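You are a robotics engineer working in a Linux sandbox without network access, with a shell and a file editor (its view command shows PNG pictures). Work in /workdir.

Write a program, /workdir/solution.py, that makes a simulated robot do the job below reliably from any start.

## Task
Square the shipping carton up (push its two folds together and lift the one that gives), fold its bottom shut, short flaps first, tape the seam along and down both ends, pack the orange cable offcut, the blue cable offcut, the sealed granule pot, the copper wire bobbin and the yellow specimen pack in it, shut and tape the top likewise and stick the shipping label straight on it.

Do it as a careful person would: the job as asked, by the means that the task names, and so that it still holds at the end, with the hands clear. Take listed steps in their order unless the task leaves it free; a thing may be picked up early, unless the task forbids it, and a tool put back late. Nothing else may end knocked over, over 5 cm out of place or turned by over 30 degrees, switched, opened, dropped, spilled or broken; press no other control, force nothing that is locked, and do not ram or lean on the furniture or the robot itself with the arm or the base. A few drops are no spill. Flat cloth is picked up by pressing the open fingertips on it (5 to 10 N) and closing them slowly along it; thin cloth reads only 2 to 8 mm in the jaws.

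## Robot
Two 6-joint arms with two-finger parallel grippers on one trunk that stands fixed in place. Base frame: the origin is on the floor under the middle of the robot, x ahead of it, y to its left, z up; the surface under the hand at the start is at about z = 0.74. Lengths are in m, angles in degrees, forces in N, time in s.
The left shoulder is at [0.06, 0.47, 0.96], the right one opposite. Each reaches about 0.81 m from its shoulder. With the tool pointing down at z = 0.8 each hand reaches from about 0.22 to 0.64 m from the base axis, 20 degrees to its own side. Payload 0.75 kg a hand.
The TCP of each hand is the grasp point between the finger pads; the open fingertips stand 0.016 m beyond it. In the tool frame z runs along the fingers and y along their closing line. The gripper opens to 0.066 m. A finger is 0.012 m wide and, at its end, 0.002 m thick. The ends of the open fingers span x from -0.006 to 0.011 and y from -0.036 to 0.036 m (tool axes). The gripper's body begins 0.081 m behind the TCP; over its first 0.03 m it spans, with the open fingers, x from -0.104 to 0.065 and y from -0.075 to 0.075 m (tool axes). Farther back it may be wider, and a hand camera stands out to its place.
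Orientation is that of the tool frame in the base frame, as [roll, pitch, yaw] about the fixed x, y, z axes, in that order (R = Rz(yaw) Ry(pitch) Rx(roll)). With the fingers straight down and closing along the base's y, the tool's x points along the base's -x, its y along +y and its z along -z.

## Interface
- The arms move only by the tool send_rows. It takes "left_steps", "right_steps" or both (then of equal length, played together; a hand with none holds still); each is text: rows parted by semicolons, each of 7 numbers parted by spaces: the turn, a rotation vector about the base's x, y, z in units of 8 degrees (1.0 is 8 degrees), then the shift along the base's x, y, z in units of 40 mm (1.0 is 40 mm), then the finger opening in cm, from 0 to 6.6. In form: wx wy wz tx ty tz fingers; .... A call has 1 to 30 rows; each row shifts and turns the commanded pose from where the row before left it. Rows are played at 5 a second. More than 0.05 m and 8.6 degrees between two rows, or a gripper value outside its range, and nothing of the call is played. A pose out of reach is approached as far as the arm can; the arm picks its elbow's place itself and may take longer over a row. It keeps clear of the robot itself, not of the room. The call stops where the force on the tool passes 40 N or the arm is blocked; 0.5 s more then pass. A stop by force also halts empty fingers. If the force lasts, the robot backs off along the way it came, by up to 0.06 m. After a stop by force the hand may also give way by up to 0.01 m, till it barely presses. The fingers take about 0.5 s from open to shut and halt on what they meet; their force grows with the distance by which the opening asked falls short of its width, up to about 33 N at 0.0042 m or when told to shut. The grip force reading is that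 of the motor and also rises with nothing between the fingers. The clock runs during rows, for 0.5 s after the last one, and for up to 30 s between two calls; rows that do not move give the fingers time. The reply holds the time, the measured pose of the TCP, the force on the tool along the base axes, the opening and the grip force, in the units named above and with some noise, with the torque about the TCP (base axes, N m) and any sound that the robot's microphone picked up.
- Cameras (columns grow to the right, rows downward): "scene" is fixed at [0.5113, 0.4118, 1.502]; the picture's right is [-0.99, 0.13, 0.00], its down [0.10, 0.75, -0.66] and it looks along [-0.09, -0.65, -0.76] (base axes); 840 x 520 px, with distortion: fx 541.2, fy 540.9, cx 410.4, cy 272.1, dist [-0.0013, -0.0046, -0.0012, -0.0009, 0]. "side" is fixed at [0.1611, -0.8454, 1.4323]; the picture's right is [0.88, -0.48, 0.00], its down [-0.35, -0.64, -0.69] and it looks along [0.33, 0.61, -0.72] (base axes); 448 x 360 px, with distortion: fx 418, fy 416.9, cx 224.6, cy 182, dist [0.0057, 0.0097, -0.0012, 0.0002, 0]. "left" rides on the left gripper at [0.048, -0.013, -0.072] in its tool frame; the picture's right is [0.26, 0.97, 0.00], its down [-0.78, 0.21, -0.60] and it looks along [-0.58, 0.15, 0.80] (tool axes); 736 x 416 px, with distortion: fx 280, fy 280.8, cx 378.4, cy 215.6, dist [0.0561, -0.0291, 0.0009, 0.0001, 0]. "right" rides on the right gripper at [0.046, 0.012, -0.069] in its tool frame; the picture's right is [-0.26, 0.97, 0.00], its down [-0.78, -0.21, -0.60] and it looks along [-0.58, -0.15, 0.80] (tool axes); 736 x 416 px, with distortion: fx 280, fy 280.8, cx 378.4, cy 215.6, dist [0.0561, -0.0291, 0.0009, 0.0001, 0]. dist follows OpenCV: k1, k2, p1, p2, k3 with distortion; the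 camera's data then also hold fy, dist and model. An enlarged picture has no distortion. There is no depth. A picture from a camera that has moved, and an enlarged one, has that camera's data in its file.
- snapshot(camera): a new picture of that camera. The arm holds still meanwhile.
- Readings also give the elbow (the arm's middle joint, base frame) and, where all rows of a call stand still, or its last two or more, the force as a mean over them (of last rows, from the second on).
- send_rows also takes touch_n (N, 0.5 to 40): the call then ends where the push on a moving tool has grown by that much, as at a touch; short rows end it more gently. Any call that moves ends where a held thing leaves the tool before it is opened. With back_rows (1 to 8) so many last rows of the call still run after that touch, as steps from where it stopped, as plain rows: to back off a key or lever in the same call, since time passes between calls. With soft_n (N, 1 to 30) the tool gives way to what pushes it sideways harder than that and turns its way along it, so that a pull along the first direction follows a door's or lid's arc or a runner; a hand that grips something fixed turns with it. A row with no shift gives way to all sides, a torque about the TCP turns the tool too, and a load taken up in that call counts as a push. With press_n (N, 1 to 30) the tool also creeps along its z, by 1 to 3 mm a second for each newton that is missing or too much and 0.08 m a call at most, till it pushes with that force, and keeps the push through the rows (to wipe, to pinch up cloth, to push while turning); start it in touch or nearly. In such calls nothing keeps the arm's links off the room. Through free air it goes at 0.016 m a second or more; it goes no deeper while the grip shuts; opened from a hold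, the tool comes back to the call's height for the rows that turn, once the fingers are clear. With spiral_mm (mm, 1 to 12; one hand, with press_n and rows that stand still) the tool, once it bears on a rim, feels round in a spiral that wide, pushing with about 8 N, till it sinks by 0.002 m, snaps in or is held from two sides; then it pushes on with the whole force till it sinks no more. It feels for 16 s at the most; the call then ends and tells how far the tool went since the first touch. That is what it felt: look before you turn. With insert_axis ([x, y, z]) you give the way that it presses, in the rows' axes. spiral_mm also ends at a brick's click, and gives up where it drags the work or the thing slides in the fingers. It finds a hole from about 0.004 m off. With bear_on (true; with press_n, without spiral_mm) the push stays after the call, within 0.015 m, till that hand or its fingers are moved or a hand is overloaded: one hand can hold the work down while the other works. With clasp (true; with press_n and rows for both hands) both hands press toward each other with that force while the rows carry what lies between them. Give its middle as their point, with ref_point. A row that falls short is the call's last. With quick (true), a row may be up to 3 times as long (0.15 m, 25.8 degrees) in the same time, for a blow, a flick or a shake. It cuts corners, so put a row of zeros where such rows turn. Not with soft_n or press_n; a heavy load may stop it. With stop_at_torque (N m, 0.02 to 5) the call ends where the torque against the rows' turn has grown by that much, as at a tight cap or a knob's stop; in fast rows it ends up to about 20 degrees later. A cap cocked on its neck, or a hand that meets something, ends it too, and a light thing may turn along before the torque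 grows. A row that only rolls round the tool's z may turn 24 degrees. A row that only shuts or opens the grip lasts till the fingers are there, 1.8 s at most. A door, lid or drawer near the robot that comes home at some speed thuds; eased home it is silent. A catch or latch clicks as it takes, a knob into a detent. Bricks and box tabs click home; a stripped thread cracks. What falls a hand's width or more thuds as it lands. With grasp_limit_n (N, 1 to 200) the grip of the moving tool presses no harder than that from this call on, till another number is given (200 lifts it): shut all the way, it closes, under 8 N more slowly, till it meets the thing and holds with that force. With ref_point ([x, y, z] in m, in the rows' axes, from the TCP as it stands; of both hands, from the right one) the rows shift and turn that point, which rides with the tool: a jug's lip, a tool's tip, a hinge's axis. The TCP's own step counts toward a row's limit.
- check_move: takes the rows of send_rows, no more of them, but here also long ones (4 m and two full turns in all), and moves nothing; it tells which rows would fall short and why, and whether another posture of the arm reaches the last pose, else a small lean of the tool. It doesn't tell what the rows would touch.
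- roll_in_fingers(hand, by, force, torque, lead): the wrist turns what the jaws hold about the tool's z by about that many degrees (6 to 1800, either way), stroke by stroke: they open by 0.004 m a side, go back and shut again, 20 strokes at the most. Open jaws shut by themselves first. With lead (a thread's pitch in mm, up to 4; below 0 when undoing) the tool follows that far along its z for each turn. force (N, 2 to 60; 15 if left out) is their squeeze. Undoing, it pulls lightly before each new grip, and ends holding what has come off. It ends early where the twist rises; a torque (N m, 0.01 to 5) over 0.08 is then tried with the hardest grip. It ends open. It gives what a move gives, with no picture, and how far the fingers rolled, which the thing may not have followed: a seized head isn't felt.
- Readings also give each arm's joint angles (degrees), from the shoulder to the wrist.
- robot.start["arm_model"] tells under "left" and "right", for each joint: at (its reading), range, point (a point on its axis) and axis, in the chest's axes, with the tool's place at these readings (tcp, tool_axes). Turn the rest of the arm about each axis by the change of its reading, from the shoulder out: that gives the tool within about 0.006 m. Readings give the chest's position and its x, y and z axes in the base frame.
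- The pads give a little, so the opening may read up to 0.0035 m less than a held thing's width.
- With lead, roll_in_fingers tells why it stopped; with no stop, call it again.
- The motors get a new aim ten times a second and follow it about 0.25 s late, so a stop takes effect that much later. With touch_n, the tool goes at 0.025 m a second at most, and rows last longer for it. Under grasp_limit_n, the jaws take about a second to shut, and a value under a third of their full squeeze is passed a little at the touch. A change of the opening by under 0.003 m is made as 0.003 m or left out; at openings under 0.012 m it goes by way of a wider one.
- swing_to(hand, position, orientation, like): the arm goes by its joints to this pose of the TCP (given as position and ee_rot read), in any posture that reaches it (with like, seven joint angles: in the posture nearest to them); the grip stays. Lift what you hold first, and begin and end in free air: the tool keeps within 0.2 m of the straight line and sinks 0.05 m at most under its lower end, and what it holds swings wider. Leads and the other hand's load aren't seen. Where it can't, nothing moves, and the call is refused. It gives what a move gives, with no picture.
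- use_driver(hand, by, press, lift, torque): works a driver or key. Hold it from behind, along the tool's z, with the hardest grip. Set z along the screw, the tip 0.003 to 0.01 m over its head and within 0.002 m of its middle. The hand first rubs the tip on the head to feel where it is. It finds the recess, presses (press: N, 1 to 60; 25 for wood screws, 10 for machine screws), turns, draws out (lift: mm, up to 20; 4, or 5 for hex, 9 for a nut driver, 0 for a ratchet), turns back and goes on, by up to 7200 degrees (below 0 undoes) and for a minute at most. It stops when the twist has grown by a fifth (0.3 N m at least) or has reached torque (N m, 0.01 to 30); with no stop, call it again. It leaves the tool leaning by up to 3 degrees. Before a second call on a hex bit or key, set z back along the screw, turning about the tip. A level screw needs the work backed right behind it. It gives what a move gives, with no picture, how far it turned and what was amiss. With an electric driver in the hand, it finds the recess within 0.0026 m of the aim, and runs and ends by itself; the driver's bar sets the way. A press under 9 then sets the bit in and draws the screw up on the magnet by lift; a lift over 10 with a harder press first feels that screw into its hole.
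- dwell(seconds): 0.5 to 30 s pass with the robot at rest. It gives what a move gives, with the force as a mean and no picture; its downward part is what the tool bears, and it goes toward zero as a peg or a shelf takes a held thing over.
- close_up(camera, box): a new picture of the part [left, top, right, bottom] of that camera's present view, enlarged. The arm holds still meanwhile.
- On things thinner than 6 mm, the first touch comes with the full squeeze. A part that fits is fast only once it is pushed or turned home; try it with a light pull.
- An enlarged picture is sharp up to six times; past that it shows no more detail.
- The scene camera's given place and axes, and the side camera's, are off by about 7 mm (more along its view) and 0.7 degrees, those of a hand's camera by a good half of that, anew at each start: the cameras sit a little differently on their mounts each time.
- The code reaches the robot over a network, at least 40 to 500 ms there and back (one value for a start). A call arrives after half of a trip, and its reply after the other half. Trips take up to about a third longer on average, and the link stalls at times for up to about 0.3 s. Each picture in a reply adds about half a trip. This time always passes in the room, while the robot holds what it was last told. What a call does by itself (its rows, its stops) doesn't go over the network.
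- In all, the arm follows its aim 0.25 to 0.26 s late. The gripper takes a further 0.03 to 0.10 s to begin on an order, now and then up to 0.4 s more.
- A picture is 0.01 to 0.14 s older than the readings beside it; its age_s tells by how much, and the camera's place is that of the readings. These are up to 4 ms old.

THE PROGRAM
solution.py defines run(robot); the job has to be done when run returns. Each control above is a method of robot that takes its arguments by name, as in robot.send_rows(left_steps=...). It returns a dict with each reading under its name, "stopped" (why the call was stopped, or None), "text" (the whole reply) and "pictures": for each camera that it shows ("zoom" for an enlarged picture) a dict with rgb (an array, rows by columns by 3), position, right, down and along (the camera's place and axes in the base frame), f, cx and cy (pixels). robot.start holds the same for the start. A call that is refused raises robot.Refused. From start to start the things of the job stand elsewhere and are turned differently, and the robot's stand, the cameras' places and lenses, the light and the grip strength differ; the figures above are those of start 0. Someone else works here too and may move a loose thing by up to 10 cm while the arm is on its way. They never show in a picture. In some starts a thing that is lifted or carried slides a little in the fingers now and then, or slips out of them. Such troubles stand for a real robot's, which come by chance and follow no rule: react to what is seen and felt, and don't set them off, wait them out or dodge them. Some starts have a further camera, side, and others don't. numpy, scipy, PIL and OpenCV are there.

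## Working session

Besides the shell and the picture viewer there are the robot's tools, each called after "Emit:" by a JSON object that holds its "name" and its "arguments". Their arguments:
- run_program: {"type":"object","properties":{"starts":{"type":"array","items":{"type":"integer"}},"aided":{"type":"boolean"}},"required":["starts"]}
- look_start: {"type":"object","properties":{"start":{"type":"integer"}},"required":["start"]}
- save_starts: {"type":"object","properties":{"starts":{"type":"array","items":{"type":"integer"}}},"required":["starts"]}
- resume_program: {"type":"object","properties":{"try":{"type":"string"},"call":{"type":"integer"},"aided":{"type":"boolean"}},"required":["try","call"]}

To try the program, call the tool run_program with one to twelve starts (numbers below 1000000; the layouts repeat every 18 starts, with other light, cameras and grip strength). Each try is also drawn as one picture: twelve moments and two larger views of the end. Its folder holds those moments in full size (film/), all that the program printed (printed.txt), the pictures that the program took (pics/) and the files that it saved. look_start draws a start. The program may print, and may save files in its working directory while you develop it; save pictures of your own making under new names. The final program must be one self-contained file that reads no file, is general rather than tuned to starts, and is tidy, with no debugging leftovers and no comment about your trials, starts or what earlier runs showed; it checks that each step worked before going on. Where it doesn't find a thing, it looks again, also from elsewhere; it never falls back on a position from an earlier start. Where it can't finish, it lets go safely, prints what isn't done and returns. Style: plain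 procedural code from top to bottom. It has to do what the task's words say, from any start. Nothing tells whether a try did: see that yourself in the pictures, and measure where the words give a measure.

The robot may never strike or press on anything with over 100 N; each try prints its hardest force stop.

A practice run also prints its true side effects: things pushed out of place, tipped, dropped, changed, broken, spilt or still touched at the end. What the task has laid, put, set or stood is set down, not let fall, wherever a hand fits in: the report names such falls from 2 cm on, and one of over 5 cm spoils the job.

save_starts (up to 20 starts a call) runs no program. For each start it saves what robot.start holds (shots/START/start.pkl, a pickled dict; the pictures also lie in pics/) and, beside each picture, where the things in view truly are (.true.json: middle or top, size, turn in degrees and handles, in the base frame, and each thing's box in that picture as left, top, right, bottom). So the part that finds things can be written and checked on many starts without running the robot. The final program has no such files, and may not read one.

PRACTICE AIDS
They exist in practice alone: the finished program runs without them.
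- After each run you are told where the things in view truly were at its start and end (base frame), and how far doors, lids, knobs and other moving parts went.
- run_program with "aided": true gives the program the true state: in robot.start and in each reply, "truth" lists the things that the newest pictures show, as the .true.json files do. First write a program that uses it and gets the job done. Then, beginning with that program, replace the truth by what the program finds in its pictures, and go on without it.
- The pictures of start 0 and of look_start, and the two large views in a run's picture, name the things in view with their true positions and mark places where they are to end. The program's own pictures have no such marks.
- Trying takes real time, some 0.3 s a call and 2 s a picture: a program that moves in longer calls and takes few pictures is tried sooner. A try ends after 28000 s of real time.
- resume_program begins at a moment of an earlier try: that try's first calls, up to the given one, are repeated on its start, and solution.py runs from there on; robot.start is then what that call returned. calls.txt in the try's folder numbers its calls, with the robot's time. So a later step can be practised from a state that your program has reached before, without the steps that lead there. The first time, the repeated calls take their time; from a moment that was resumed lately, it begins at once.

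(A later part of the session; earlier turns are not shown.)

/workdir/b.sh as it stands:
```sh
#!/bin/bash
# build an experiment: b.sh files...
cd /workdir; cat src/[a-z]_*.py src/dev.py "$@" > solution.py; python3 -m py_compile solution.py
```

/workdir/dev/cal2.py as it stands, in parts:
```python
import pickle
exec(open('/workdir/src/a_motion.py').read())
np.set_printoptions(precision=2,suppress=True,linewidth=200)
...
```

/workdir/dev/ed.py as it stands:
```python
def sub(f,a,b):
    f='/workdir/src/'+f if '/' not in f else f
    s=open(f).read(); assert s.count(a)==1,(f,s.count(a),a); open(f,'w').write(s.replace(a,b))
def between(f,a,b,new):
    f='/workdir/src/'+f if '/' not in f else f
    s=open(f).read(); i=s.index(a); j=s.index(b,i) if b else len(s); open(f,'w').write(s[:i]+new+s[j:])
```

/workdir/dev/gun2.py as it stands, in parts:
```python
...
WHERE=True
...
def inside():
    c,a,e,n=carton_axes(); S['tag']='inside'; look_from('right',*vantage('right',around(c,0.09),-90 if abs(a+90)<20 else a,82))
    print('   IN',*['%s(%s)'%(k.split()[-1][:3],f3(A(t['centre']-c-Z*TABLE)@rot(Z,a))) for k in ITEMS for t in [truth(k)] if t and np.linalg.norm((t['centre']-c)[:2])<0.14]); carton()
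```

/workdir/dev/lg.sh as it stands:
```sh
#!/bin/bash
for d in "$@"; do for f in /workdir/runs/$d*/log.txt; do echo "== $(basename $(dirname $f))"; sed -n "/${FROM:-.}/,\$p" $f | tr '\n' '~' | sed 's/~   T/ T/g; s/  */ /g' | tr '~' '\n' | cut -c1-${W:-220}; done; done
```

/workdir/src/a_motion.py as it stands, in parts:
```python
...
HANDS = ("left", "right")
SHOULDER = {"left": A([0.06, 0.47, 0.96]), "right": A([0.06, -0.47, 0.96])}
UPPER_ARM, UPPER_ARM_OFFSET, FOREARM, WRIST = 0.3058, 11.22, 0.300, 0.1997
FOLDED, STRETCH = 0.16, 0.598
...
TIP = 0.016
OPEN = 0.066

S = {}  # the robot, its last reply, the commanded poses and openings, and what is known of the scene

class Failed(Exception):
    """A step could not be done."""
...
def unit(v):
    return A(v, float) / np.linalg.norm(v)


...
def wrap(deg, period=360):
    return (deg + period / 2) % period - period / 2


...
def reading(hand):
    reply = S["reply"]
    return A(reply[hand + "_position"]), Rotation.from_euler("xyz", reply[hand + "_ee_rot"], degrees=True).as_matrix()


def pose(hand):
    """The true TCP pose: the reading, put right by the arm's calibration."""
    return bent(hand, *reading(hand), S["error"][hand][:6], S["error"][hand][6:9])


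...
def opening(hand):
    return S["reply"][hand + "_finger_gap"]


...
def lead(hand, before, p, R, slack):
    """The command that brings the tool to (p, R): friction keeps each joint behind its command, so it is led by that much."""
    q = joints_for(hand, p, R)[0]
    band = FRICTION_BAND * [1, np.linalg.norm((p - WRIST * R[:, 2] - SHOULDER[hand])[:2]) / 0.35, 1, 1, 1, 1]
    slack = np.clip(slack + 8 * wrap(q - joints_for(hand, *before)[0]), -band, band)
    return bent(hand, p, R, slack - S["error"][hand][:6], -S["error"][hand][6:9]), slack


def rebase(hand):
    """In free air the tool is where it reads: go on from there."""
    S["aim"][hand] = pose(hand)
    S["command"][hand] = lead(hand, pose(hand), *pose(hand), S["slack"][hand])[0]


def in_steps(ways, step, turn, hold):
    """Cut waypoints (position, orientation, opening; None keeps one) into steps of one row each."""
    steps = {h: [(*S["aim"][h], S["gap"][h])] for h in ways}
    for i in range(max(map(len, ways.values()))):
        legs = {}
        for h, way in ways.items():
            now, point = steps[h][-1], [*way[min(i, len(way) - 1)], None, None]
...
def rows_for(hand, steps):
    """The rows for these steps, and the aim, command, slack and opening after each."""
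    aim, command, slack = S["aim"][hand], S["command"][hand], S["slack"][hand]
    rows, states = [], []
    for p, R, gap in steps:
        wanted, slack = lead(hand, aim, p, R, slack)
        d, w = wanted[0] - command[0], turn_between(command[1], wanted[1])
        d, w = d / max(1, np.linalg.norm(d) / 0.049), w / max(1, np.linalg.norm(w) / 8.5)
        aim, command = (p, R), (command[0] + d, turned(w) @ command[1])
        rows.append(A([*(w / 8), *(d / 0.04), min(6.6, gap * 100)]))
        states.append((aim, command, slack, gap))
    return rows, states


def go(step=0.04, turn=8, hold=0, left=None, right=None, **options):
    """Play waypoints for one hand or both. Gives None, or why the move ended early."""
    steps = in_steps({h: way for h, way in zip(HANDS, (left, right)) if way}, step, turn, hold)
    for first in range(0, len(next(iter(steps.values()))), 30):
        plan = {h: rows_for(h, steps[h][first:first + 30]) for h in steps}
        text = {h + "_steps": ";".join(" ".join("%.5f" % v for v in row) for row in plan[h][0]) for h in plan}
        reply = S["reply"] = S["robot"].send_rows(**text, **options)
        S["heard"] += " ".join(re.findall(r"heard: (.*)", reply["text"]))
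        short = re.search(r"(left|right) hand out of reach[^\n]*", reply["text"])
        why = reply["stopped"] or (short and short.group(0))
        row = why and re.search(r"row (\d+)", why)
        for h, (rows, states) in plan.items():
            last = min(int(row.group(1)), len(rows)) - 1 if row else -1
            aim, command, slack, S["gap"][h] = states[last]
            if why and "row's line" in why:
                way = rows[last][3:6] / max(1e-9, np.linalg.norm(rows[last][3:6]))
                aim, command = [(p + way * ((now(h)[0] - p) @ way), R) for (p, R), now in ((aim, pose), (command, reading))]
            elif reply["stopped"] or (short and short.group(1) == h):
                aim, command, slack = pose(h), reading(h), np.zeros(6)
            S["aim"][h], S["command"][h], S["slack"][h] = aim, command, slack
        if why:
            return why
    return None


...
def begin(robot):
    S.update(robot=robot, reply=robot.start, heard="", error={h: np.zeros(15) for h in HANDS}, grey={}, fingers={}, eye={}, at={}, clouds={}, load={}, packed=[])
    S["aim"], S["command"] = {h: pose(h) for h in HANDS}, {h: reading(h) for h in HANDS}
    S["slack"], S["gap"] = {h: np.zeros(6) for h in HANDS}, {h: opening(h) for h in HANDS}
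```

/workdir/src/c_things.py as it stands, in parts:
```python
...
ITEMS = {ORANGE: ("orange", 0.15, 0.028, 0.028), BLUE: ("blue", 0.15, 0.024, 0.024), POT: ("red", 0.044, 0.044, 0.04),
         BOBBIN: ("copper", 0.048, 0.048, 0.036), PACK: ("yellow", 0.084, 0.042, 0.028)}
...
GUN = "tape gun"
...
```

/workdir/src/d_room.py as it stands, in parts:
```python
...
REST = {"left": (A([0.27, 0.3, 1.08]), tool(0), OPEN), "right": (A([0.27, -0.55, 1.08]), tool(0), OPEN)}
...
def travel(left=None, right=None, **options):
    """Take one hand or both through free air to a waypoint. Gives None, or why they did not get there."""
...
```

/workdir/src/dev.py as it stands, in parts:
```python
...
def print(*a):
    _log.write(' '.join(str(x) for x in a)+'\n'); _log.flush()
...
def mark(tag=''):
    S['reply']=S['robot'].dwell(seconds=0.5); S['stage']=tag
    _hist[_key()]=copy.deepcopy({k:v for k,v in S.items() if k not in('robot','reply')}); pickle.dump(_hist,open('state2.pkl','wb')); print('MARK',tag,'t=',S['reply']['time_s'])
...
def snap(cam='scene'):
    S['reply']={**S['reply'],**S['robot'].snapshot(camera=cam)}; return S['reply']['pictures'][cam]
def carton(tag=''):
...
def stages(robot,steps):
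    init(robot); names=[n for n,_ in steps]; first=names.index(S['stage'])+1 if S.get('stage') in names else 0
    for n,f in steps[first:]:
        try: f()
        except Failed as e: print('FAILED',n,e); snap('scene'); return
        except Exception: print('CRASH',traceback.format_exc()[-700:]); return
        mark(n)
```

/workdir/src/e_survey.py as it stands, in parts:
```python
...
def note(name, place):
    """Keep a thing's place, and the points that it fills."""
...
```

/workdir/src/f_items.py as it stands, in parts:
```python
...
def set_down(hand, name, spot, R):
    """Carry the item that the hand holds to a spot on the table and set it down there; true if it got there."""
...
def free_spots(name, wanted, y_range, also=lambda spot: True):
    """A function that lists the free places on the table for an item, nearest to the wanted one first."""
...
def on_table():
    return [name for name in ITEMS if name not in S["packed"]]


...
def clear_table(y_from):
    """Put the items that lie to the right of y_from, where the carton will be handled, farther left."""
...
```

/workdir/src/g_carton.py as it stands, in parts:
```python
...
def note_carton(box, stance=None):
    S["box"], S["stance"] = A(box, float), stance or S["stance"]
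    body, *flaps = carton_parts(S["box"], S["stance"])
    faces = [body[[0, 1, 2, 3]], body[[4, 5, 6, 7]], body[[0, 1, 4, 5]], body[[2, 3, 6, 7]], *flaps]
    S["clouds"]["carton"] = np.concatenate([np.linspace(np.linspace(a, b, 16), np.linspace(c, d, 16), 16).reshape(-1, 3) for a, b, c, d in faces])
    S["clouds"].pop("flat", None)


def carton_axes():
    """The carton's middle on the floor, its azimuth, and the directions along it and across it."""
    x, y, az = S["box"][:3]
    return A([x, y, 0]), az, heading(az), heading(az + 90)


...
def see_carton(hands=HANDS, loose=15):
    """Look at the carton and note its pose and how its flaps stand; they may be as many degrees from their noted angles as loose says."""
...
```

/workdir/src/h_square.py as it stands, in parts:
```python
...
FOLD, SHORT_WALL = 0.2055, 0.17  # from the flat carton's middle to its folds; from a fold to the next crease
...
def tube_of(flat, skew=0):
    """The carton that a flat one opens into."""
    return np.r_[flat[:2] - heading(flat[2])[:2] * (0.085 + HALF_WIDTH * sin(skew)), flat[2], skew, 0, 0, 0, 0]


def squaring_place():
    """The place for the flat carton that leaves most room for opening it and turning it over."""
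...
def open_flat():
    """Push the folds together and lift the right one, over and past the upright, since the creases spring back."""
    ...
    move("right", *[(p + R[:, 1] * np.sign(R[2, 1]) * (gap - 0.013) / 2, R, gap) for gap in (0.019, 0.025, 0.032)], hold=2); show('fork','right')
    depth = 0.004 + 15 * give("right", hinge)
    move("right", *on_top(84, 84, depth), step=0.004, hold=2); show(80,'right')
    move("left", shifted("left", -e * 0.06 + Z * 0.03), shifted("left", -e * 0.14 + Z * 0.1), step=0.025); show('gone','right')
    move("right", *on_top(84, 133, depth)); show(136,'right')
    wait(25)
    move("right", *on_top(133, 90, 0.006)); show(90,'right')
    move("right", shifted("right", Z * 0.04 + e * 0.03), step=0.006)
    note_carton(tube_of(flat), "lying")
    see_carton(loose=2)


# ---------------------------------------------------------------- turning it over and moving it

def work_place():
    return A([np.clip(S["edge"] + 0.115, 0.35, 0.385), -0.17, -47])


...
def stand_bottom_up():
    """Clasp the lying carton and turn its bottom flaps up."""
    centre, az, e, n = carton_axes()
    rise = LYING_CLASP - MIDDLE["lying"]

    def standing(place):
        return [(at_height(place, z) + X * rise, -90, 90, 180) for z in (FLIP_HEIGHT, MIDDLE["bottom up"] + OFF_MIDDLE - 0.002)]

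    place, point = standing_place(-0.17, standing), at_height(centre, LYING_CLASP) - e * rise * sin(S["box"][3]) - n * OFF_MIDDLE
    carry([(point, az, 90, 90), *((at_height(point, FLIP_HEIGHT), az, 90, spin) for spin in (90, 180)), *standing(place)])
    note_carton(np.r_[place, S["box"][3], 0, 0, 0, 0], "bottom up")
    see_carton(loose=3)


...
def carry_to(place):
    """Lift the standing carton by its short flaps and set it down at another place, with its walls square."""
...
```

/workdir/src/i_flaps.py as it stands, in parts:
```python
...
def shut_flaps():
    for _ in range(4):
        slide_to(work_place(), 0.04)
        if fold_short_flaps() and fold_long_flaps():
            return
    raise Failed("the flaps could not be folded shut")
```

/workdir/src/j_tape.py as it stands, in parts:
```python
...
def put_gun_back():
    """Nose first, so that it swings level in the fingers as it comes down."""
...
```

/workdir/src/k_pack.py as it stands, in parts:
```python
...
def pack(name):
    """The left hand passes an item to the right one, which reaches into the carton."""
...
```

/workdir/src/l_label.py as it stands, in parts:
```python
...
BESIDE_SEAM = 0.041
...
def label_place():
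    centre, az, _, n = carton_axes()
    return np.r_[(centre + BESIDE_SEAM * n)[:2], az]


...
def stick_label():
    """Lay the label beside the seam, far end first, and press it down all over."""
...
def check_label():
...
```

```bash
cd /workdir; cat > /tmp/e.py <<'P'
exec(open('dev/ed.py').read())
sub('a_motion.py','''    S["aim"][hand] = pose(hand)
    S["command"][hand] = lead(hand, pose(hand), *pose(hand), S["slack"][hand])[0]
''','''    S["aim"][hand] = pose(hand)
    (p, R), (q, Q) = lead(hand, pose(hand), *pose(hand), S["slack"][hand])[0], S["command"][hand]
    S["bias"][hand] = q - p, R.T @ Q


def unstretched(hand, p, R):
    """A command that leaves the elbow bent, since a straight one may go over to the wrong side."""
    d = p - WRIST * R[:, 2] - SHOULDER[hand]
    return p - unit(d) * max(0, np.linalg.norm(d) - STRETCH - 0.003), R
''')
sub('a_motion.py','''        wanted, slack = lead(hand, aim, p, R, slack)
''','''        led, slack = lead(hand, aim, p, R, slack)
        wanted = unstretched(hand, led[0] + S["bias"][hand][0], led[1] @ S["bias"][hand][1])
''')
sub('a_motion.py','''                aim, command = [(p + way * ((now(h)[0] - p) @ way), R) for (p, R), now in ((aim, pose), (command, reading))]
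''','''                aim, command = [(p + way * ((now(h)[0] - p) @ way), R) for (p, R), now in ((aim, pose), (command, reading))]
                S["bias"][h] = S["bias"][h][0] - way * (S["bias"][h][0] @ way), S["bias"][h][1]
''')
sub('a_motion.py','''                aim, command, slack = pose(h), reading(h), np.zeros(6)
''','''                aim, command, slack, S["bias"][h] = pose(h), reading(h), np.zeros(6), NO_BIAS
''')
sub('a_motion.py','''OPEN = 0.066
''','''OPEN = 0.066
NO_BIAS = np.zeros(3), np.eye(3)
''')
sub('a_motion.py','''    S["slack"], S["gap"] = {h: np.zeros(6) for h in HANDS}, {h: opening(h) for h in HANDS}
''','''    S["slack"], S["bias"], S["gap"] = {h: np.zeros(6) for h in HANDS}, {h: NO_BIAS for h in HANDS}, {h: opening(h) for h in HANDS}
''')
sub('l_label.py','''    centre, az, _, n = carton_axes()
    return np.r_[(centre + BESIDE_SEAM * n)[:2], az]''','''    centre, az, e, n = carton_axes()
    return np.r_[(centre - 0.02 * e + BESIDE_SEAM * n)[:2], az]''')
P
python3 /tmp/e.py; grep -n "row's line" -r runs/*/printed.txt runs/*/log.txt | head -3
```

```text
runs/005_start14/printed.txt:3:STOP stopped in row 8 (left hand): the force on the tool changed by as much as was asked; the commanded pose now lies on the row's line, as far along as the tool got
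runs/005_start14/printed.txt:4:[6.2] touch l p=[ 0.4394 -0.0726  0.7697] err=[0. 0. 0.] eR=[0. 0. 0.] F=[-4.5, 4.3, 1.9] M=[0.08, -0.52, 0.25] gap=0.0659 g=0.1 q=[48.0, 63.4, 0.0, 47.8, 33.6, 47.2, -61.4] stopped in row 8 (left hand): the force on the tool changed by as much as was asked; the commanded pose now lies on the row's line, as far along as the tool got
runs/005_start14/printed.txt:12:STOP stopped in row 10 (right hand): the force on the tool changed by as much as was asked; the commanded pose now lies on the row's line, as far along as the tool got
```

```bash
cd /workdir; cat > src/z_run.py <<'P'


# ---------------------------------------------------------------- the job

def square_up():
    for _ in range(3):
        goal = squaring_place()
        clear_table(max(0.03, goal[1] + FOLD + 0.14))
        drag_flat(goal)
        if open_flat():
            return
    raise Failed("the carton would not open")


def turn_bottom_up():
    stand_bottom_up()
    carry_to(work_place())


def pack_all():
    for name in ITEMS:
        pack(name)


def shut_top():
    carry_to(work_place())
    shut_flaps()


def label_carton():
    stick_label()
    check_label()


def clear_hands():
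    """Put down what a hand still holds, and take both hands away."""
    if "right" in S["load"] and GUN not in S["clouds"]:
        put_gun_back()
    for hand, name in product(HANDS, on_table()):
        if hand in S["load"] and name not in S["clouds"]:
            spot = next(free_spots(name, S["at"][name][:2], (-0.45, S["side"] - 0.03))(), S["at"][name])
            set_down(hand, name, spot, S["aim"][hand][1])
    for hand in HANDS:
        travel(**{hand: REST[hand]})


def run(robot):
    begin(robot)
    steps = [("find the things", survey), ("square the carton up", square_up), ("turn it bottom up", turn_bottom_up),
             ("fold its bottom shut", shut_flaps), ("tape its bottom", tape_up), ("stand it upright", stand_upright),
             ("pack the five things", pack_all), ("fold its top shut", shut_top), ("tape its top", tape_up), ("label it", label_carton)]
    for done, (_, step) in enumerate(steps):
        try:
            step()
        except (Failed, robot.Refused) as trouble:
            print("Stopped, since %s. Not done: %s." % (trouble, ", ".join(what for what, _ in steps[done:])))
            break
    else:
        print("The carton is packed, taped and labelled.")
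    try:
        clear_hands()
    except robot.Refused as trouble:
        print("The hands could not be taken away: %s" % trouble)
P
cat > /tmp/e.py <<'P'
exec(open('dev/ed.py').read())
sub('h_square.py','''    note_carton(tube_of(flat), "lying")
    see_carton(loose=2)
''','''    note_carton(tube_of(flat), "lying")
    try:
        see_carton(loose=2)
    except Failed:
        del S["clouds"]["carton"]
        note("flat", flat)
        return False
    return True
''')
P
python3 /tmp/e.py
cat > dev/s1.py <<'P'
def lab():
    t=S_TRUTH.get('shipping label'); c=S_TRUTH.get('shipping carton')
    if t and c: print('   L',t['centre'],'off',wrap(t['yaw']-c['yaw'],90),'tilt',t['tilt'],t['foot_top_z'])
STEPS=[('survey',survey),('opened',square_up),('stood',stand_bottom_up),('atwork',lambda:carry_to(work_place())),
 ('longs',shut_flaps),('pics',tape_up),('upright',stand_upright),*[('p'+k.split()[0],lambda k=k:pack(k)) for k in ITEMS],('atwork2',lambda:(carry_to(work_place()),inside())),('longs2',shut_flaps),('pics2',tape_up),
 ('label',stick_label),('end',lambda:(check_label(),lab(),clear_hands()))]
_s0=show; WHERE=False
def show(t,*a):
    if t in(136,'bent'): snap('scene'); carton(t)
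    elif t in('down',) or isinstance(t,int) and t not in(147,98,74,80,90): _s0(t,*a)
def where(c): pass
_drag=drag_flat
def drag_flat(goal): mark('cleared'); print('goal',goal); _drag(goal); mark('dragged')
def run(robot): stages(robot,STEPS)
P
./b.sh dev/gun2.py dev/s1.py
```

```text
(no output)
```

Emit:
{"name": "run_program", "arguments": {"starts": [0,1,2,5,8,13], "aided": true}}

```text
start 0: the program ran to its end; ended at 440 s after 194 calls; force stops 0; side effects: ship gun is still touched; picture: runs/080_start0/film.png
truly, at the start (base frame, m): shipping carton middle [0.481, -0.288, 0.742], turned -113.0 degrees; orange cable offcut middle [0.377, -0.091, 0.754], turned 2.0 degrees; shipping carton inside top [0.44, -0.271, 0.828], turned -113.0 degrees; blue cable offcut middle [0.392, -0.041, 0.752], turned 3.0 degrees; sealed granule pot middle [0.384, 0.129, 0.76], turned 117.0 degrees; copper wire bobbin middle [0.349, 0.033, 0.758], turned -153.0 degrees; yellow specimen pack middle [0.56, 0.094, 0.754], turned -129.0 degrees; shipping label middle [0.56, -0.05, 0.815], turned -90.0 degrees; shipping carton back wall middle [0.415, -0.445, 0.752], turned to 178.0 degrees (shut 90.0, open 0.0); shipping carton right wall middle [0.402, -0.477, 0.745], turned to 2.0 degrees (shut 90.0, open 0.0); shipping carton back top flap middle [0.502, -0.481, 0.752], turned to 0.0 degrees (shut 90.0, open 0.0); shipping carton back bottom flap middle [0.329, -0.409, 0.752], turned to 0.0 degrees (shut 90.0, open 0.0); shipping carton right top flap middle [0.485, -0.512, 0.745], turned to -0.0 degrees (shut 90.0, open 0.0); shipping carton right bottom flap middle [0.319, -0.442, 0.745], turned to -0.0 degrees (shut 90.0, open 0.0); shipping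 carton left wall middle [0.495, -0.256, 0.749], turned to 2.0 degrees (shut 90.0, open 0.0); shipping carton front top flap middle [0.568, -0.325, 0.742], turned to 0.0 degrees (shut 90.0, open 0.0)
truly, at the end (base frame, m): shipping carton middle [0.3, -0.22, 0.876], turned -46.0 degrees; orange cable offcut middle [0.302, 0.247, 0.754], turned -88.0 degrees; shipping carton inside top [0.363, -0.16, 0.921], turned -46.0 degrees; blue cable offcut middle [0.443, 0.244, 0.752], turned 64.0 degrees; sealed granule pot middle [0.383, 0.134, 0.76], turned 118.0 degrees; copper wire bobbin middle [0.382, 0.285, 0.758], turned -154.0 degrees; yellow specimen pack middle [0.56, 0.094, 0.754], turned -129.0 degrees; shipping label middle [0.56, -0.05, 0.815], turned -90.0 degrees; red tape gun middle [0.409, -0.236, 1.177], turned -137.0 degrees; shipping carton back bottom flap middle [0.402, -0.125, 0.953], turned to 52.4 degrees (shut 90.0, open 0.0); shipping carton front bottom flap middle [0.325, -0.196, 0.953], turned to 52.5 degrees (shut 90.0, open 0.0); shipping carton right bottom flap middle [0.419, -0.217, 0.923], turned to 90.9 degrees (shut 90.0, open 0.0); shipping carton left bottom flap middle [0.309, -0.104, 0.925], turned to 88.0 degrees (shut 90.0, open 0.0); shipping carton right wall middle [0.448, -0.248, 0.876], turned to 89.3 degrees (shut 90.0, open 0.0); shipping carton back wall middle [0.427, -0.101, 0.876], turned to 90.7 degrees (shut 90.0, open 0.0); shipping carton left wall middle [0.279, -0.073, 0.876], turned to 89.3 degrees (shut 90.0, open 0.0)
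truly, parts that move: shipping carton back wall turns from 90 (shut) to 0 (open) degrees: 178 at the start, 45 to 178 on the way, 90.7 at the end; shipping carton right wall turns from 90 (shut) to 0 (open) degrees: 2 at the start, 2 to 135 on the way, 89.3 at the end; shipping carton back top flap turns from 90 (shut) to 0 (open) degrees: 0 at the start, 0 to 0.8 on the way, 0.8 at the end; shipping carton back bottom flap turns from 90 (shut) to 0 (open) degrees: 0 at the start, 0 to 90.3 on the way, 52.4 at the end; shipping carton right top flap turns from 90 (shut) to 0 (open) degrees: -0 at the start, -0 to -0 on the way, 0 at the end; shipping carton right bottom flap turns from 90 (shut) to 0 (open) degrees: -0 at the start, -33.3 to 149.1 on the way, 90.9 at the end; shipping carton left wall turns from 90 (shut) to 0 (open) degrees: 2 at the start, 2 to 135 on the way, 89.3 at the end; shipping carton front top flap turns from 90 (shut) to 0 (open) degrees: 0 at the start, -2.4 to 0.6 on the way, -0 at the end

start 1: the program ran to its end; ended at 657 s after 307 calls; force stops 19, the hardest at 55 N; side effects: ship carton back is still touched; ship orange is still touched; picture: runs/080_start1/film.png
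truly, at the start (base frame, m): shipping carton middle [0.389, -0.181, 0.742], turned -105.0 degrees; orange cable offcut middle [0.298, 0.011, 0.754], turned 7.0 degrees; shipping carton inside top [0.346, -0.169, 0.828], turned -105.0 degrees; blue cable offcut middle [0.325, 0.07, 0.752], turned 0.0 degrees; sealed granule pot middle [0.375, 0.131, 0.76], turned -124.0 degrees; copper wire bobbin middle [0.285, 0.27, 0.758], turned 134.0 degrees; yellow specimen pack middle [0.433, 0.266, 0.754], turned -154.0 degrees; shipping label middle [0.55, 0.076, 0.815], turned -113.0 degrees; shipping carton left bottom flap middle [0.312, -0.123, 0.749], turned to 0.0 degrees (shut 90.0, open 0.0); shipping carton front bottom flap middle [0.298, -0.156, 0.742], turned to 0.0 degrees (shut 90.0, open 0.0); shipping carton left wall middle [0.398, -0.147, 0.749], turned to 2.0 degrees (shut 90.0, open 0.0); shipping carton left top flap middle [0.485, -0.171, 0.749], turned to 0.0 degrees (shut 90.0, open 0.0); shipping carton front top flap middle [0.479, -0.206, 0.742], turned to 0.0 degrees (shut 90.0, open 0.0); shipping carton back bottom flap middle [0.253, -0.32, 0.752], turned to 0.0 degrees (shut 90.0, open 0.0); shipping carton back wall middle [0.344, -0.345, 0.752], turned to 178.0 degrees (shut 90.0, open 0.0); label feeder middle [0.574, 0.066, 0.777], turned -113.0 degrees
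truly, at the end (base frame, m): orange cable offcut middle [0.505, -0.228, 0.935], turned -94.0 degrees; shipping carton inside top [0.407, -0.246, 0.835], turned -93.0 degrees; blue cable offcut middle [0.379, 0.363, 0.752], turned 0.0 degrees; sealed granule pot middle [0.375, 0.131, 0.76], turned -124.0 degrees; copper wire bobbin middle [0.285, 0.27, 0.758], turned 134.0 degrees; yellow specimen pack middle [0.433, 0.266, 0.754], turned -154.0 degrees; shipping label middle [0.55, 0.076, 0.815], turned -113.0 degrees; shipping carton back wall middle [0.459, -0.246, 0.919], turned to 89.0 degrees (shut 90.0, open 0.0); shipping carton back top flap middle [0.552, -0.251, 0.911], turned to 1.3 degrees (shut 90.0, open 0.0); shipping carton back bottom flap middle [0.405, -0.242, 0.88], turned to 90.0 degrees (shut 90.0, open 0.0); shipping carton left bottom flap middle [0.41, -0.166, 0.837], turned to 89.9 degrees (shut 90.0, open 0.0); shipping carton left top flap middle [0.549, -0.132, 0.825], turned to 1.4 degrees (shut 90.0, open 0.0); shipping carton left wall middle [0.459, -0.125, 0.832], turned to 91.1 degrees (shut 90.0, open 0.0); shipping carton front bottom flap middle [0.398, -0.245, 0.793], turned to 90.1 degrees (shut 90.0, open 0.0); shipping carton front top flap middle [0.539, -0.254, 0.742], turned to 4.4 degrees (shut 90.0, open 0.0); leaflet middle [0.811, -0.263, 0.873], turned -103.0 degrees
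truly, parts that move: shipping carton left bottom flap turns from 90 (shut) to 0 (open) degrees: 0 at the start, -29.3 to 144.8 on the way, 89.9 at the end; shipping carton front bottom flap turns from 90 (shut) to 0 (open) degrees: 0 at the start, 0 to 90.3 on the way, 90.1 at the end; shipping carton left wall turns from 90 (shut) to 0 (open) degrees: 2 at the start, 2 to 135 on the way, 91.1 at the end; shipping carton left top flap turns from 90 (shut) to 0 (open) degrees: 0 at the start, 0 to 1.5 on the way, 1.4 at the end; shipping carton front top flap turns from 90 (shut) to 0 (open) degrees: 0 at the start, -0.5 to 4.4 on the way, 4.4 at the end; shipping carton back bottom flap turns from 90 (shut) to 0 (open) degrees: 0 at the start, 0 to 90.3 on the way, 90 at the end; shipping carton back wall turns from 90 (shut) to 0 (open) degrees: 178 at the start, 45 to 178 on the way, 89 at the end; shipping carton back top flap turns from 90 (shut) to 0 (open) degrees: 0 at the start, 0 to 1.5 on the way, 1.3 at the end

start 2: the program ran to its end; ended at 1479 s after 596 calls; force stops 0; side effects: none; picture: runs/080_start2/film.png
truly, at the start (base frame, m): shipping carton middle [0.476, -0.221, 0.742], turned -99.0 degrees; orange cable offcut middle [0.349, -0.041, 0.754], turned 7.0 degrees; shipping carton inside top [0.432, -0.214, 0.828], turned -99.0 degrees; blue cable offcut middle [0.353, 0.02, 0.752], turned 5.0 degrees; sealed granule pot middle [0.468, 0.098, 0.76], turned 3.0 degrees; copper wire bobbin middle [0.467, 0.171, 0.758], turned 147.0 degrees; yellow specimen pack middle [0.343, 0.176, 0.754], turned 54.0 degrees; shipping label middle [0.567, 0.013, 0.815], turned -97.0 degrees; shipping carton front bottom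 flap middle [0.383, -0.206, 0.742], turned to 0.0 degrees (shut 90.0, open 0.0); shipping carton left bottom flap middle [0.392, -0.172, 0.749], turned to 0.0 degrees (shut 90.0, open 0.0); shipping carton left wall middle [0.481, -0.186, 0.749], turned to 2.0 degrees (shut 90.0, open 0.0); shipping carton back bottom flap middle [0.357, -0.374, 0.752], turned to 0.0 degrees (shut 90.0, open 0.0); shipping carton back wall middle [0.449, -0.389, 0.752], turned to 178.0 degrees (shut 90.0, open 0.0); shipping carton right bottom flap middle [0.355, -0.409, 0.745], turned to -0.0 degrees (shut 90.0, open 0.0); shipping carton left top flap middle [0.57, -0.2, 0.749], turned to 0.0 degrees (shut 90.0, open 0.0); shipping carton front top flap middle [0.568, -0.235, 0.742], turned to 0.0 degrees (shut 90.0, open 0.0)
truly, at the end (base frame, m): shipping carton middle [0.425, -0.1, 0.792], turned -49.0 degrees; orange cable offcut middle [0.381, -0.107, 0.76], turned -47.0 degrees; shipping carton inside top [0.359, -0.157, 0.748], turned -49.0 degrees; blue cable offcut middle [0.304, -0.175, 0.759], turned -47.0 degrees; sealed granule pot middle [0.361, -0.162, 0.763], turned -109.0 degrees; copper wire bobbin middle [0.363, -0.163, 0.801], turned 36.0 degrees; yellow specimen pack middle [0.306, -0.11, 0.761], turned 42.0 degrees; shipping label middle [0.372, -0.113, 0.845], turned -140.0 degrees; red tape gun middle [0.541, -0.591, 0.769], turned 3.0 degrees; shipping carton right top flap middle [0.411, -0.218, 0.838], turned to 91.6 degrees (shut 90.0, open 0.0); shipping carton back top flap middle [0.328, -0.188, 0.843], turned to 89.9 degrees (shut 90.0, open 0.0); shipping carton back wall middle [0.296, -0.216, 0.792], turned to 91.1 degrees (shut 90.0, open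 0.0)
truly, parts that move: shipping carton front bottom flap turns from 90 (shut) to 0 (open) degrees: 0 at the start, -1.5 to 90.3 on the way, 90 at the end; shipping carton left bottom flap turns from 90 (shut) to 0 (open) degrees: 0 at the start, -29.2 to 144.1 on the way, 89.7 at the end; shipping carton left wall turns from 90 (shut) to 0 (open) degrees: 2 at the start, 2 to 135 on the way, 88.9 at the end; shipping carton back bottom flap turns from 90 (shut) to 0 (open) degrees: 0 at the start, -1.2 to 90.4 on the way, 90 at the end; shipping carton back wall turns from 90 (shut) to 0 (open) degrees: 178 at the start, 45 to 178 on the way, 91.1 at the end; shipping carton right bottom flap turns from 90 (shut) to 0 (open) degrees: -0 at the start, -32.9 to 148 on the way, 89.7 at the end; shipping carton left top flap turns from 90 (shut) to 0 (open) degrees: 0 at the start, -32.5 to 137.3 on the way, 90.2 at the end; shipping carton front top flap turns from 90 (shut) to 0 (open) degrees: 0 at the start, -3.5 to 90.4 on the way, 90.3 at the end

start 5: the program ran to its end; ended at 1658 s after 590 calls; force stops 0; side effects: none; picture: runs/080_start5/film.png
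truly, at the start (base frame, m): shipping carton middle [0.432, -0.089, 0.742], turned -94.0 degrees; orange cable offcut middle [0.364, 0.096, 0.754], turned -3.0 degrees; shipping carton inside top [0.388, -0.086, 0.828], turned -94.0 degrees; blue cable offcut middle [0.255, 0.135, 0.752], turned -87.0 degrees; sealed granule pot middle [0.334, 0.379, 0.76], turned -25.0 degrees; copper wire bobbin middle [0.379, 0.257, 0.758], turned -136.0 degrees; yellow specimen pack middle [0.446, 0.182, 0.754], turned 84.0 degrees; shipping label middle [0.559, 0.157, 0.815], turned -98.0 degrees; shipping carton left bottom flap middle [0.345, -0.048, 0.749], turned to 0.0 degrees (shut 90.0, open 0.0); shipping carton front bottom flap middle [0.339, -0.082, 0.742], turned to 0.0 degrees (shut 90.0, open 0.0); shipping carton left wall middle [0.435, -0.054, 0.749], turned to 2.0 degrees (shut 90.0, open 0.0); shipping carton back bottom flap middle [0.326, -0.252, 0.752], turned to 0.0 degrees (shut 90.0, open 0.0); shipping carton right bottom flap middle [0.327, -0.287, 0.745], turned to -0.0 degrees (shut 90.0, open 0.0); label feeder middle [0.585, 0.154, 0.777], turned -98.0 degrees; shipping carton back wall middle [0.42, -0.259, 0.752], turned to 178.0 degrees (shut 90.0, open 0.0); shipping carton left top flap middle [0.525, -0.061, 0.749], turned to 0.0 degrees (shut 90.0, open 0.0)
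truly, at the end (base frame, m): shipping carton middle [0.41, -0.101, 0.792], turned -48.0 degrees; orange cable offcut middle [0.369, -0.11, 0.761], turned 132.0 degrees; shipping carton inside top [0.346, -0.16, 0.748], turned -48.0 degrees; blue cable offcut middle [0.295, -0.179, 0.759], turned 135.0 degrees; sealed granule pot middle [0.355, -0.166, 0.763], turned 5.0 degrees; copper wire bobbin middle [0.353, -0.166, 0.801], turned 139.0 degrees; yellow specimen pack middle [0.301, -0.112, 0.761], turned 43.0 degrees; shipping label middle [0.351, -0.103, 0.845], turned -138.0 degrees; red tape gun middle [0.501, -0.491, 0.769], turned 0.0 degrees; shipping carton right top flap middle [0.399, -0.219, 0.839], turned to 90.6 degrees (shut 90.0, open 0.0); shipping carton back top flap middle [0.315, -0.191, 0.843], turned to 89.9 degrees (shut 90.0, open 0.0); shipping carton back wall middle [0.283, -0.22, 0.792], turned to 91.0 degrees (shut 90.0, open 0.0); shipping carton right wall middle [0.428, -0.251, 0.792], turned to 89.0 degrees (shut 90.0, open 0.0)
truly, parts that move: shipping carton left bottom flap turns from 90 (shut) to 0 (open) degrees: 0 at the start, -27.6 to 144.1 on the way, 89.7 at the end; shipping carton front bottom flap turns from 90 (shut) to 0 (open) degrees: 0 at the start, 0 to 90.3 on the way, 90 at the end; shipping carton left wall turns from 90 (shut) to 0 (open) degrees: 2 at the start, 2 to 135 on the way, 89 at the end; shipping carton back bottom flap turns from 90 (shut) to 0 (open) degrees: 0 at the start, 0 to 90.4 on the way, 90 at the end; shipping carton right bottom flap turns from 90 (shut) to 0 (open) degrees: -0 at the start, -32.4 to 147.8 on the way, 89.7 at the end; shipping carton back wall turns from 90 (shut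) to 0 (open) degrees: 178 at the start, 45 to 178 on the way, 91 at the end; shipping carton left top flap turns from 90 (shut) to 0 (open) degrees: 0 at the start, -25.2 to 137 on the way, 90.1 at the end; shipping carton right wall turns from 90 (shut) to 0 (open) degrees: 2 at the start, 2 to 135 on the way, 89 at the end

start 8: the program ran to its end; ended at 376 s after 162 calls; force stops 0; side effects: ship gun is still touched; picture: runs/080_start8/film.png
truly, at the start (base frame, m): shipping carton middle [0.424, -0.264, 0.742], turned -70.0 degrees; orange cable offcut middle [0.353, -0.02, 0.754], turned 29.0 degrees; shipping carton inside top [0.382, -0.28, 0.828], turned -70.0 degrees; blue cable offcut middle [0.502, 0.194, 0.752], turned 162.0 degrees; sealed granule pot middle [0.309, 0.091, 0.76], turned 156.0 degrees; copper wire bobbin middle [0.39, 0.097, 0.758], turned -88.0 degrees; yellow specimen pack middle [0.547, 0.108, 0.754], turned -70.0 degrees; shipping label middle [0.556, -0.01, 0.815], turned -91.0 degrees; shipping carton left bottom flap middle [0.328, -0.262, 0.749], turned to 0.0 degrees (shut 90.0, open 0.0); shipping carton left wall middle [0.412, -0.231, 0.749], turned to 2.0 degrees (shut 90.0, open 0.0); shipping carton front bottom flap middle [0.336, -0.296, 0.742], turned to 0.0 degrees (shut 90.0, open 0.0); shipping carton back wall middle [0.483, -0.424, 0.752], turned to 178.0 degrees (shut 90.0, open 0.0); shipping carton back bottom flap middle [0.394, -0.456, 0.752], turned to 0.0 degrees (shut 90.0, open 0.0); shipping carton left top flap middle [0.497, -0.2, 0.749], turned to 0.0 degrees (shut 90.0, open 0.0); shipping carton front top flap middle [0.512, -0.232, 0.742], turned to 0.0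 degrees (shut 90.0, open 0.0); shipping carton right bottom flap middle [0.41, -0.488, 0.745], turned to -0.0 degrees (shut 90.0, open 0.0)
truly, at the end (base frame, m): shipping carton middle [0.308, -0.21, 0.876], turned -46.0 degrees; orange cable offcut middle [0.379, 0.317, 0.754], turned 30.0 degrees; shipping carton inside top [0.37, -0.151, 0.921], turned -46.0 degrees; blue cable offcut middle [0.502, 0.194, 0.752], turned 162.0 degrees; sealed granule pot middle [0.309, 0.092, 0.76], turned 156.0 degrees; copper wire bobbin middle [0.39, 0.097, 0.758], turned -88.0 degrees; yellow specimen pack middle [0.547, 0.108, 0.754], turned -70.0 degrees; shipping label middle [0.556, -0.01, 0.815], turned -91.0 degrees; red tape gun middle [0.423, -0.229, 1.171], turned -138.0 degrees; shipping carton back bottom flap middle [0.413, -0.118, 0.954], turned to 52.1 degrees (shut 90.0, open 0.0); shipping carton front bottom flap middle [0.332, -0.187, 0.953], turned to 52.4 degrees (shut 90.0, open 0.0); shipping carton right bottom flap middle [0.428, -0.209, 0.923], turned to 90.1 degrees (shut 90.0, open 0.0); shipping carton left bottom flap middle [0.317, -0.096, 0.924], turned to 88.8 degrees (shut 90.0, open 0.0); shipping carton right wall middle [0.456, -0.241, 0.876], turned to 88.0 degrees (shut 90.0, open 0.0); shipping carton back wall middle [0.437, -0.095, 0.876], turned to 92.0 degrees (shut 90.0, open 0.0); shipping carton left wall middle [0.289, -0.064, 0.876], turned to 88.0 degrees (shut 90.0, open 0.0)
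truly, parts that move: shipping carton left bottom flap turns from 90 (shut) to 0 (open) degrees: 0 at the start, -30 to 144.3 on the way, 88.8 at the end; shipping carton left wall turns from 90 (shut) to 0 (open) degrees: 2 at the start, 2 to 135 on the way, 88 at the end; shipping carton front bottom flap turns from 90 (shut) to 0 (open) degrees: 0 at the start, -1.7 to 90.3 on the way, 52.4 at the end; shipping carton back wall turns from 90 (shut) to 0 (open) degrees: 178 at the start, 45 to 178 on the way, 92 at the end; shipping carton back bottom flap turns from 90 (shut) to 0 (open) degrees: 0 at the start, -1.5 to 90.3 on the way, 52.1 at the end; shipping carton left top flap turns from 90 (shut) to 0 (open) degrees: 0 at the start, 0 to 0 on the way, -0 at the end; shipping carton front top flap turns from 90 (shut) to 0 (open) degrees: 0 at the start, -0.5 to 1.6 on the way, 1.6 at the end; shipping carton right bottom flap turns from 90 (shut) to 0 (open) degrees: -0 at the start, -33.4 to 147.8 on the way, 90.1 at the end

start 13: the program ran to its end; ended at 1102 s after 515 calls; force stops 0; side effects: ship gun is still touched; picture: runs/080_start13/film.png
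truly, at the start (base frame, m): shipping carton middle [0.252, -0.233, 0.742], turned -84.0 degrees; orange cable offcut middle [0.283, -0.049, 0.754], turned 163.0 degrees; shipping carton inside top [0.208, -0.237, 0.828], turned -84.0 degrees; blue cable offcut middle [0.274, 0.023, 0.752], turned -3.0 degrees; sealed granule pot middle [0.345, 0.084, 0.76], turned -93.0 degrees; copper wire bobbin middle [0.372, 0.156, 0.758], turned 124.0 degrees; yellow specimen pack middle [0.521, 0.168, 0.754], turned 126.0 degrees; shipping label middle [0.481, 0.005, 0.815], turned -105.0 degrees; label feeder middle [0.506, -0.001, 0.777], turned -105.0 degrees; shipping carton front top flap middle [0.346, -0.224, 0.742], turned to 0.0 degrees (shut 90.0, open 0.0); shipping carton left top flap middle [0.338, -0.189, 0.749], turned to 0.0 degrees (shut 90.0, open 0.0); leaflet middle [0.601, -0.331, 0.873], turned -88.0 degrees; shipping carton back top flap middle [0.362, -0.393, 0.752], turned to 0.0 degrees (shut 90.0, open 0.0); shipping carton left wall middle [0.249, -0.198, 0.749], turned to 2.0 degrees (shut 90.0, open 0.0); shipping carton back wall middle [0.269, -0.402, 0.752], turned to 178.0 degrees (shut 90.0, open 0.0); shipping carton right top flap middle [0.362, -0.428, 0.745], turned to -0.0 degrees (shut 90.0, open 0.0)
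truly, at the end (base frame, m): shipping carton middle [0.412, -0.101, 0.792], turned -48.0 degrees; orange cable offcut middle [0.367, -0.114, 0.761], turned 133.0 degrees; shipping carton inside top [0.348, -0.159, 0.748], turned -48.0 degrees; blue cable offcut middle [0.298, -0.18, 0.759], turned -48.0 degrees; sealed granule pot middle [0.354, -0.169, 0.763], turned 152.0 degrees; copper wire bobbin middle [0.347, -0.169, 0.801], turned 40.0 degrees; yellow specimen pack middle [0.296, -0.111, 0.761], turned 43.0 degrees; shipping label middle [0.481, 0.005, 0.815], turned -105.0 degrees; red tape gun middle [0.388, -0.233, 1.089], turned -139.0 degrees; shipping carton front top flap middle [0.387, -0.124, 0.87], turned to 52.1 degrees (shut 90.0, open 0.0); shipping carton back top flap middle [0.311, -0.197, 0.869], turned to 52.4 degrees (shut 90.0, open 0.0); shipping carton right top flap middle [0.401, -0.22, 0.839], turned to 90.6 degrees (shut 90.0, open 0.0); shipping carton left top flap middle [0.297, -0.101, 0.84], turned to 88.3 degrees (shut 90.0, open 0.0); shipping carton right wall middle [0.43, -0.251, 0.792], turned to 88.8 degrees (shut 90.0, open 0.0); shipping carton back wall middle [0.285, -0.22, 0.792], turned to 91.2 degrees (shut 90.0, open 0.0); shipping carton right bottom flap middle [0.401, -0.22, 0.745], turned to 89.7 degrees (shut 90.0, open 0.0)
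truly, parts that move: shipping carton front top flap turns from 90 (shut) to 0 (open) degrees: 0 at the start, -2.3 to 90.3 on the way, 52.1 at the end; shipping carton left top flap turns from 90 (shut) to 0 (open) degrees: 0 at the start, -28.9 to 137 on the way, 88.3 at the end; shipping carton back top flap turns from 90 (shut) to 0 (open) degrees: 0 at the start, -6.7 to 90.3 on the way, 52.4 at the end; shipping carton left wall turns from 90 (shut) to 0 (open) degrees: 2 at the start, 2 to 135 on the way, 88.8 at the end; shipping carton back wall turns from 90 (shut) to 0 (open) degrees: 178 at the start, 45 to 178 on the way, 91.2 at the end; shipping carton right top flap turns from 90 (shut) to 0 (open) degrees: -0 at the start, -30.1 to 148.6 on the way, 90.6 at the end; shipping carton back bottom flap turns from 90 (shut) to 0 (open) degrees: 0 at the start, -0.2 to 90.4 on the way, 90 at the end; shipping carton front bottom flap turns from 90 (shut) to 0 (open) degrees: 0 at the start, -0.5 to 90.3 on the way, 90 at the end
```

```bash
cd /workdir; W=170 dev/lg.sh 080_start0 080_start8 | grep -v '~ *rip'
```

```text
== 080_start0
 edge 0.258 leaflet None
MARK survey t= 68.9
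 [87] take left copper wir True tilt 0 gap 42.6
 set left 388 286 24 True
 [112] take left blue cable True tilt 14 gap 24.3
 set left 448 246 64 True
 [137] take left orange cab True tilt 22 gap 27.2
 touched left 305 245 751 F 3 -2 4
 set left 308 246 -87 True
MARK cleared t= 158.4
goal [ 0.335 -0.3 -90. ]
 FLAT 454 -363 -112.1 true 448 -366 -113.0
 spot -52 -16 11 to 335 -300 -90
 FLAT 334 -297 -92.1 true 329 -301 -93.0
MARK dragged t= 174.1 T 136 W=135
 BOX lying 337 -195 -92 3 0 0 0 0 agree 0.74 T C(333 -204 742) yaw-92 W=93
MARK opened t= 243.7
 BOX bottom up 381 -171 -93 -1 2 0 0 1 agree 0.74 T C(288 -171 876) yaw-93 W=92
MARK stood t= 282.1
 gaps 2.6 2.6
 BOX bottom up 366 -164 -46 3 -15 -16 1 -1 agree 0.80 T C(298 -225 876) yaw-47 W=90 lb=-13 rb=-15
MARK atwork t= 310.3 T bent C(297 -223 877) yaw-46 W=90 lb=142 rb=147
 BOX bottom up 365 -160 -45 4 88 88 1 1 agree 0.82 T C(299 -223 876) yaw-46 W=91 lb=88 rb=91 T bent C(303 -218 876) yaw-46 W=89 bb=90 fb=90 lb=90 rb=91 ft=-2
 BOX bottom up 367 -160 -45 2 90 89 53 55 agree 0.88 T C(300 -220 876) yaw-46 W=89 bb=52 fb=52 lb=88 rb=91
MARK longs t= 398.2
FAILED pics the tape gun was not seen in the hand
== 080_start8
 edge 0.258 leaflet None
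MARK survey t= 66.0
 [81] take left orange cab True tilt 0 gap 27.0
 touched left 385 314 740 F -2 2 2
 set left 388 306 29 True
MARK cleared t= 98.8
goal [ 0.335 -0.3 -90. ]
 FLAT 455 -343 -70.5 true 453 -344 -70.0
 spot 22 -47 11 to 335 -300 -90
 FLAT 333 -298 -87.4 true 330 -299 -87.0
MARK dragged t= 113.9 T 136 C(330 -191 742) yaw-87 W=135
 BOX lying 333 -201 -87 2 0 0 0 0 agree 0.65 T C(329 -199 742) yaw-87 W=92
MARK opened t= 183.6
 BOX bottom up 382 -168 -91 2 1 2 0 1 agree 0.81 T C(292 -170 876) yaw-91 W=92
MARK stood t= 219.7
 gaps 2.4 2.7
 BOX bottom up 373 -160 -48 4 -15 -13 0 -1 agree 0.78 T C(307 -220 876) yaw-47 W=91 lb=-14 rb=-16
MARK atwork t= 246.2 T bent C(305 -215 876) yaw-47 W=90 bb=-2 lb=143 rb=148
 BOX bottom up 373 -159 -45 2 88 88 -1 -5 agree 0.64 T C(305 -215 876) yaw-47 W=90 lb=88 rb=90 T bent C(309 -209 876) yaw-46 W=88 bb=90 fb=90 lb=90 rb=90
 BOX bottom up 376 -158 -47 1 88 86 53 56 agree 0.79 T C(308 -210 876) yaw-46 W=88 bb=52 fb=52 lb=89 rb=90
MARK longs t= 335.6
FAILED pics the tape gun was not seen in the hand
```

```bash
cd /workdir; cat dev/vt.py dev/t_gun.py; ls runs/080_start0/pics | tail -8; ls runs/080_start8/pics | tail -6;  ls runs/080_start13/pics | tail -6
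```

```text
# offline test bench for the vision code
import sys,pickle,glob,os,json,time; sys.path.insert(0,'/workdir')
import lib
for _f in sorted(glob.glob('/workdir/src/[a-y]_*.py')): exec(compile(open(_f).read(),_f,'exec'))
np.set_printoptions(precision=2,suppress=True,linewidth=200)
def reset(): S.clear(); S.update(error={h:np.zeros(15) for h in HANDS},grey={},fingers={},eye={},at={},clouds={},load={},packed=[])
def img(v): return np.clip(v['rgb']*160,0,255).astype(np.uint8)[:,:,::-1].copy()
def draw(v,shape,im=None,col=(0,255,0)):
    im=img(v) if im is None else im
    for colour,parts in shape:
        c=project(v,np.concatenate(parts)); i,j,t,p,n=outline(v,c,[len(q) for q in parts],2.5)
        for q in p: cv2.circle(im,tuple(np.int32(q*16)),16,col,-1,cv2.LINE_AA,4)
    return im
def topview(v,x0,x1,y0,y1,z,res):
    g=np.stack(np.meshgrid(np.arange(y1,y0,-res),np.arange(x1,x0,-res)),-1)[...,::-1]; P=np.concatenate([g,np.full(g.shape[:2]+(1,),z)],-1)
    return cv2.remap(img(v),np.float32(project(v,P)),None,cv2.INTER_CUBIC)
def load44(s):
    reset(); d=f'/workdir/runs/044_start{s}'; T=[t for t in pickle.load(open(d+'/truth.pkl','rb')) if t['name']=='shipping carton'][0]; V=[]
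    for f,(h,r,cam,sl) in zip([f for f in sorted(glob.glob(d+'/pics/*[t].png')) if '/000' not in f],pickle.load(open(d+'/rec.pkl','rb'))):
        S['reply']=r; V.append(view_of(h,lib.loadpic(f)))
    return V,T
def loadrun(d,tags=None):
    """views of a run, with the calibration they had (or the last one)"""
    reset(); d=glob.glob('/workdir/runs/'+d+'*')[0]; L=pickle.load(open(d+'/looks.pkl','rb')); V=[]
    fs=sorted([f for f in glob.glob(d+'/pics/*.png') if '/000' not in f and 'zoom' not in f],key=lambda s:int(os.path.basename(s).split('_')[0]))
    js=[(f,json.load(open(f[:-4]+'.json'))['position']) for f in fs]
    for l in L:
        k=[i for i,(f,p) in enumerate(js) if f.endswith(l['camera']+'.png') and np.abs(A(p)-l['at']).max()<2e-4]
        if not k: continue
        f=js.pop(k[0])[0]; S['reply']=l['reply']; S['grey'].update(l['grey']); S['error']=l['error']
        if tags and not any(t in l['tag'] for t in tags): continue
        v=view_of(l['camera'],lib.loadpic(f)); v.update(tag=l['tag'],truth={t['name']:t for t in l['reply'].get('truth',[])},extra=l['extra'],file=f,reply=l['reply']); V.append(v)
    for h in HANDS:
        s=[v['bright'] for v in V if v['camera']==h and v['tag']=='survey']
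        if s and 'finger_mask' in globals(): S['fingers'][h]=finger_mask([v for v in V if v['camera']==h and v['tag']=='survey'])
    return V
exec(open('dev/vt.py').read())
V=[v for v in loadrun(sys.argv[1]) if v['camera']=='left' and 'gun' in v['extra']][:3]
def shape(x):
    (p,R),(o,G)=pose('right'),gun_in_hand(x)
    W=lambda c:p+(o+c@G.T)@R.T
    return [('tape',[W(ROLL),W(BAND)])]
ims=[]
for v in V:
    S['reply']=v['reply']
    x,sd,ag=fit([v],shape,[52,0,0,0,0],(8, 0.7, 0.006, 0.002, 0.004),(30,20,12,8,5,3))
    (p,R),(o,G)=pose('right'),gun_in_hand(x)
    print(x[:2],x[2:]*1e3,ag.ravel(),'roller',(p+R@(o+G@ROLLER))*1e3)
    ims.append(np.vstack([draw(v,shape(x))[:300,200:500],np.uint8(likeness(v,'tape')*255)[:300,200:500,None].repeat(3,2)]))
cv2.imwrite('/tmp/a.png',cv2.resize(np.hstack(ims),None,fx=1.2,fy=1.2))
225_left.json
225_left.png
227_left.json
227_left.png
229_left.json
229_left.png
230_scene.json
230_scene.png
189_left.json
189_left.png
191_left.json
191_left.png
192_scene.json
192_scene.png
563_left.json
563_left.png
565_left.json
565_left.png
566_scene.json
566_scene.png
```

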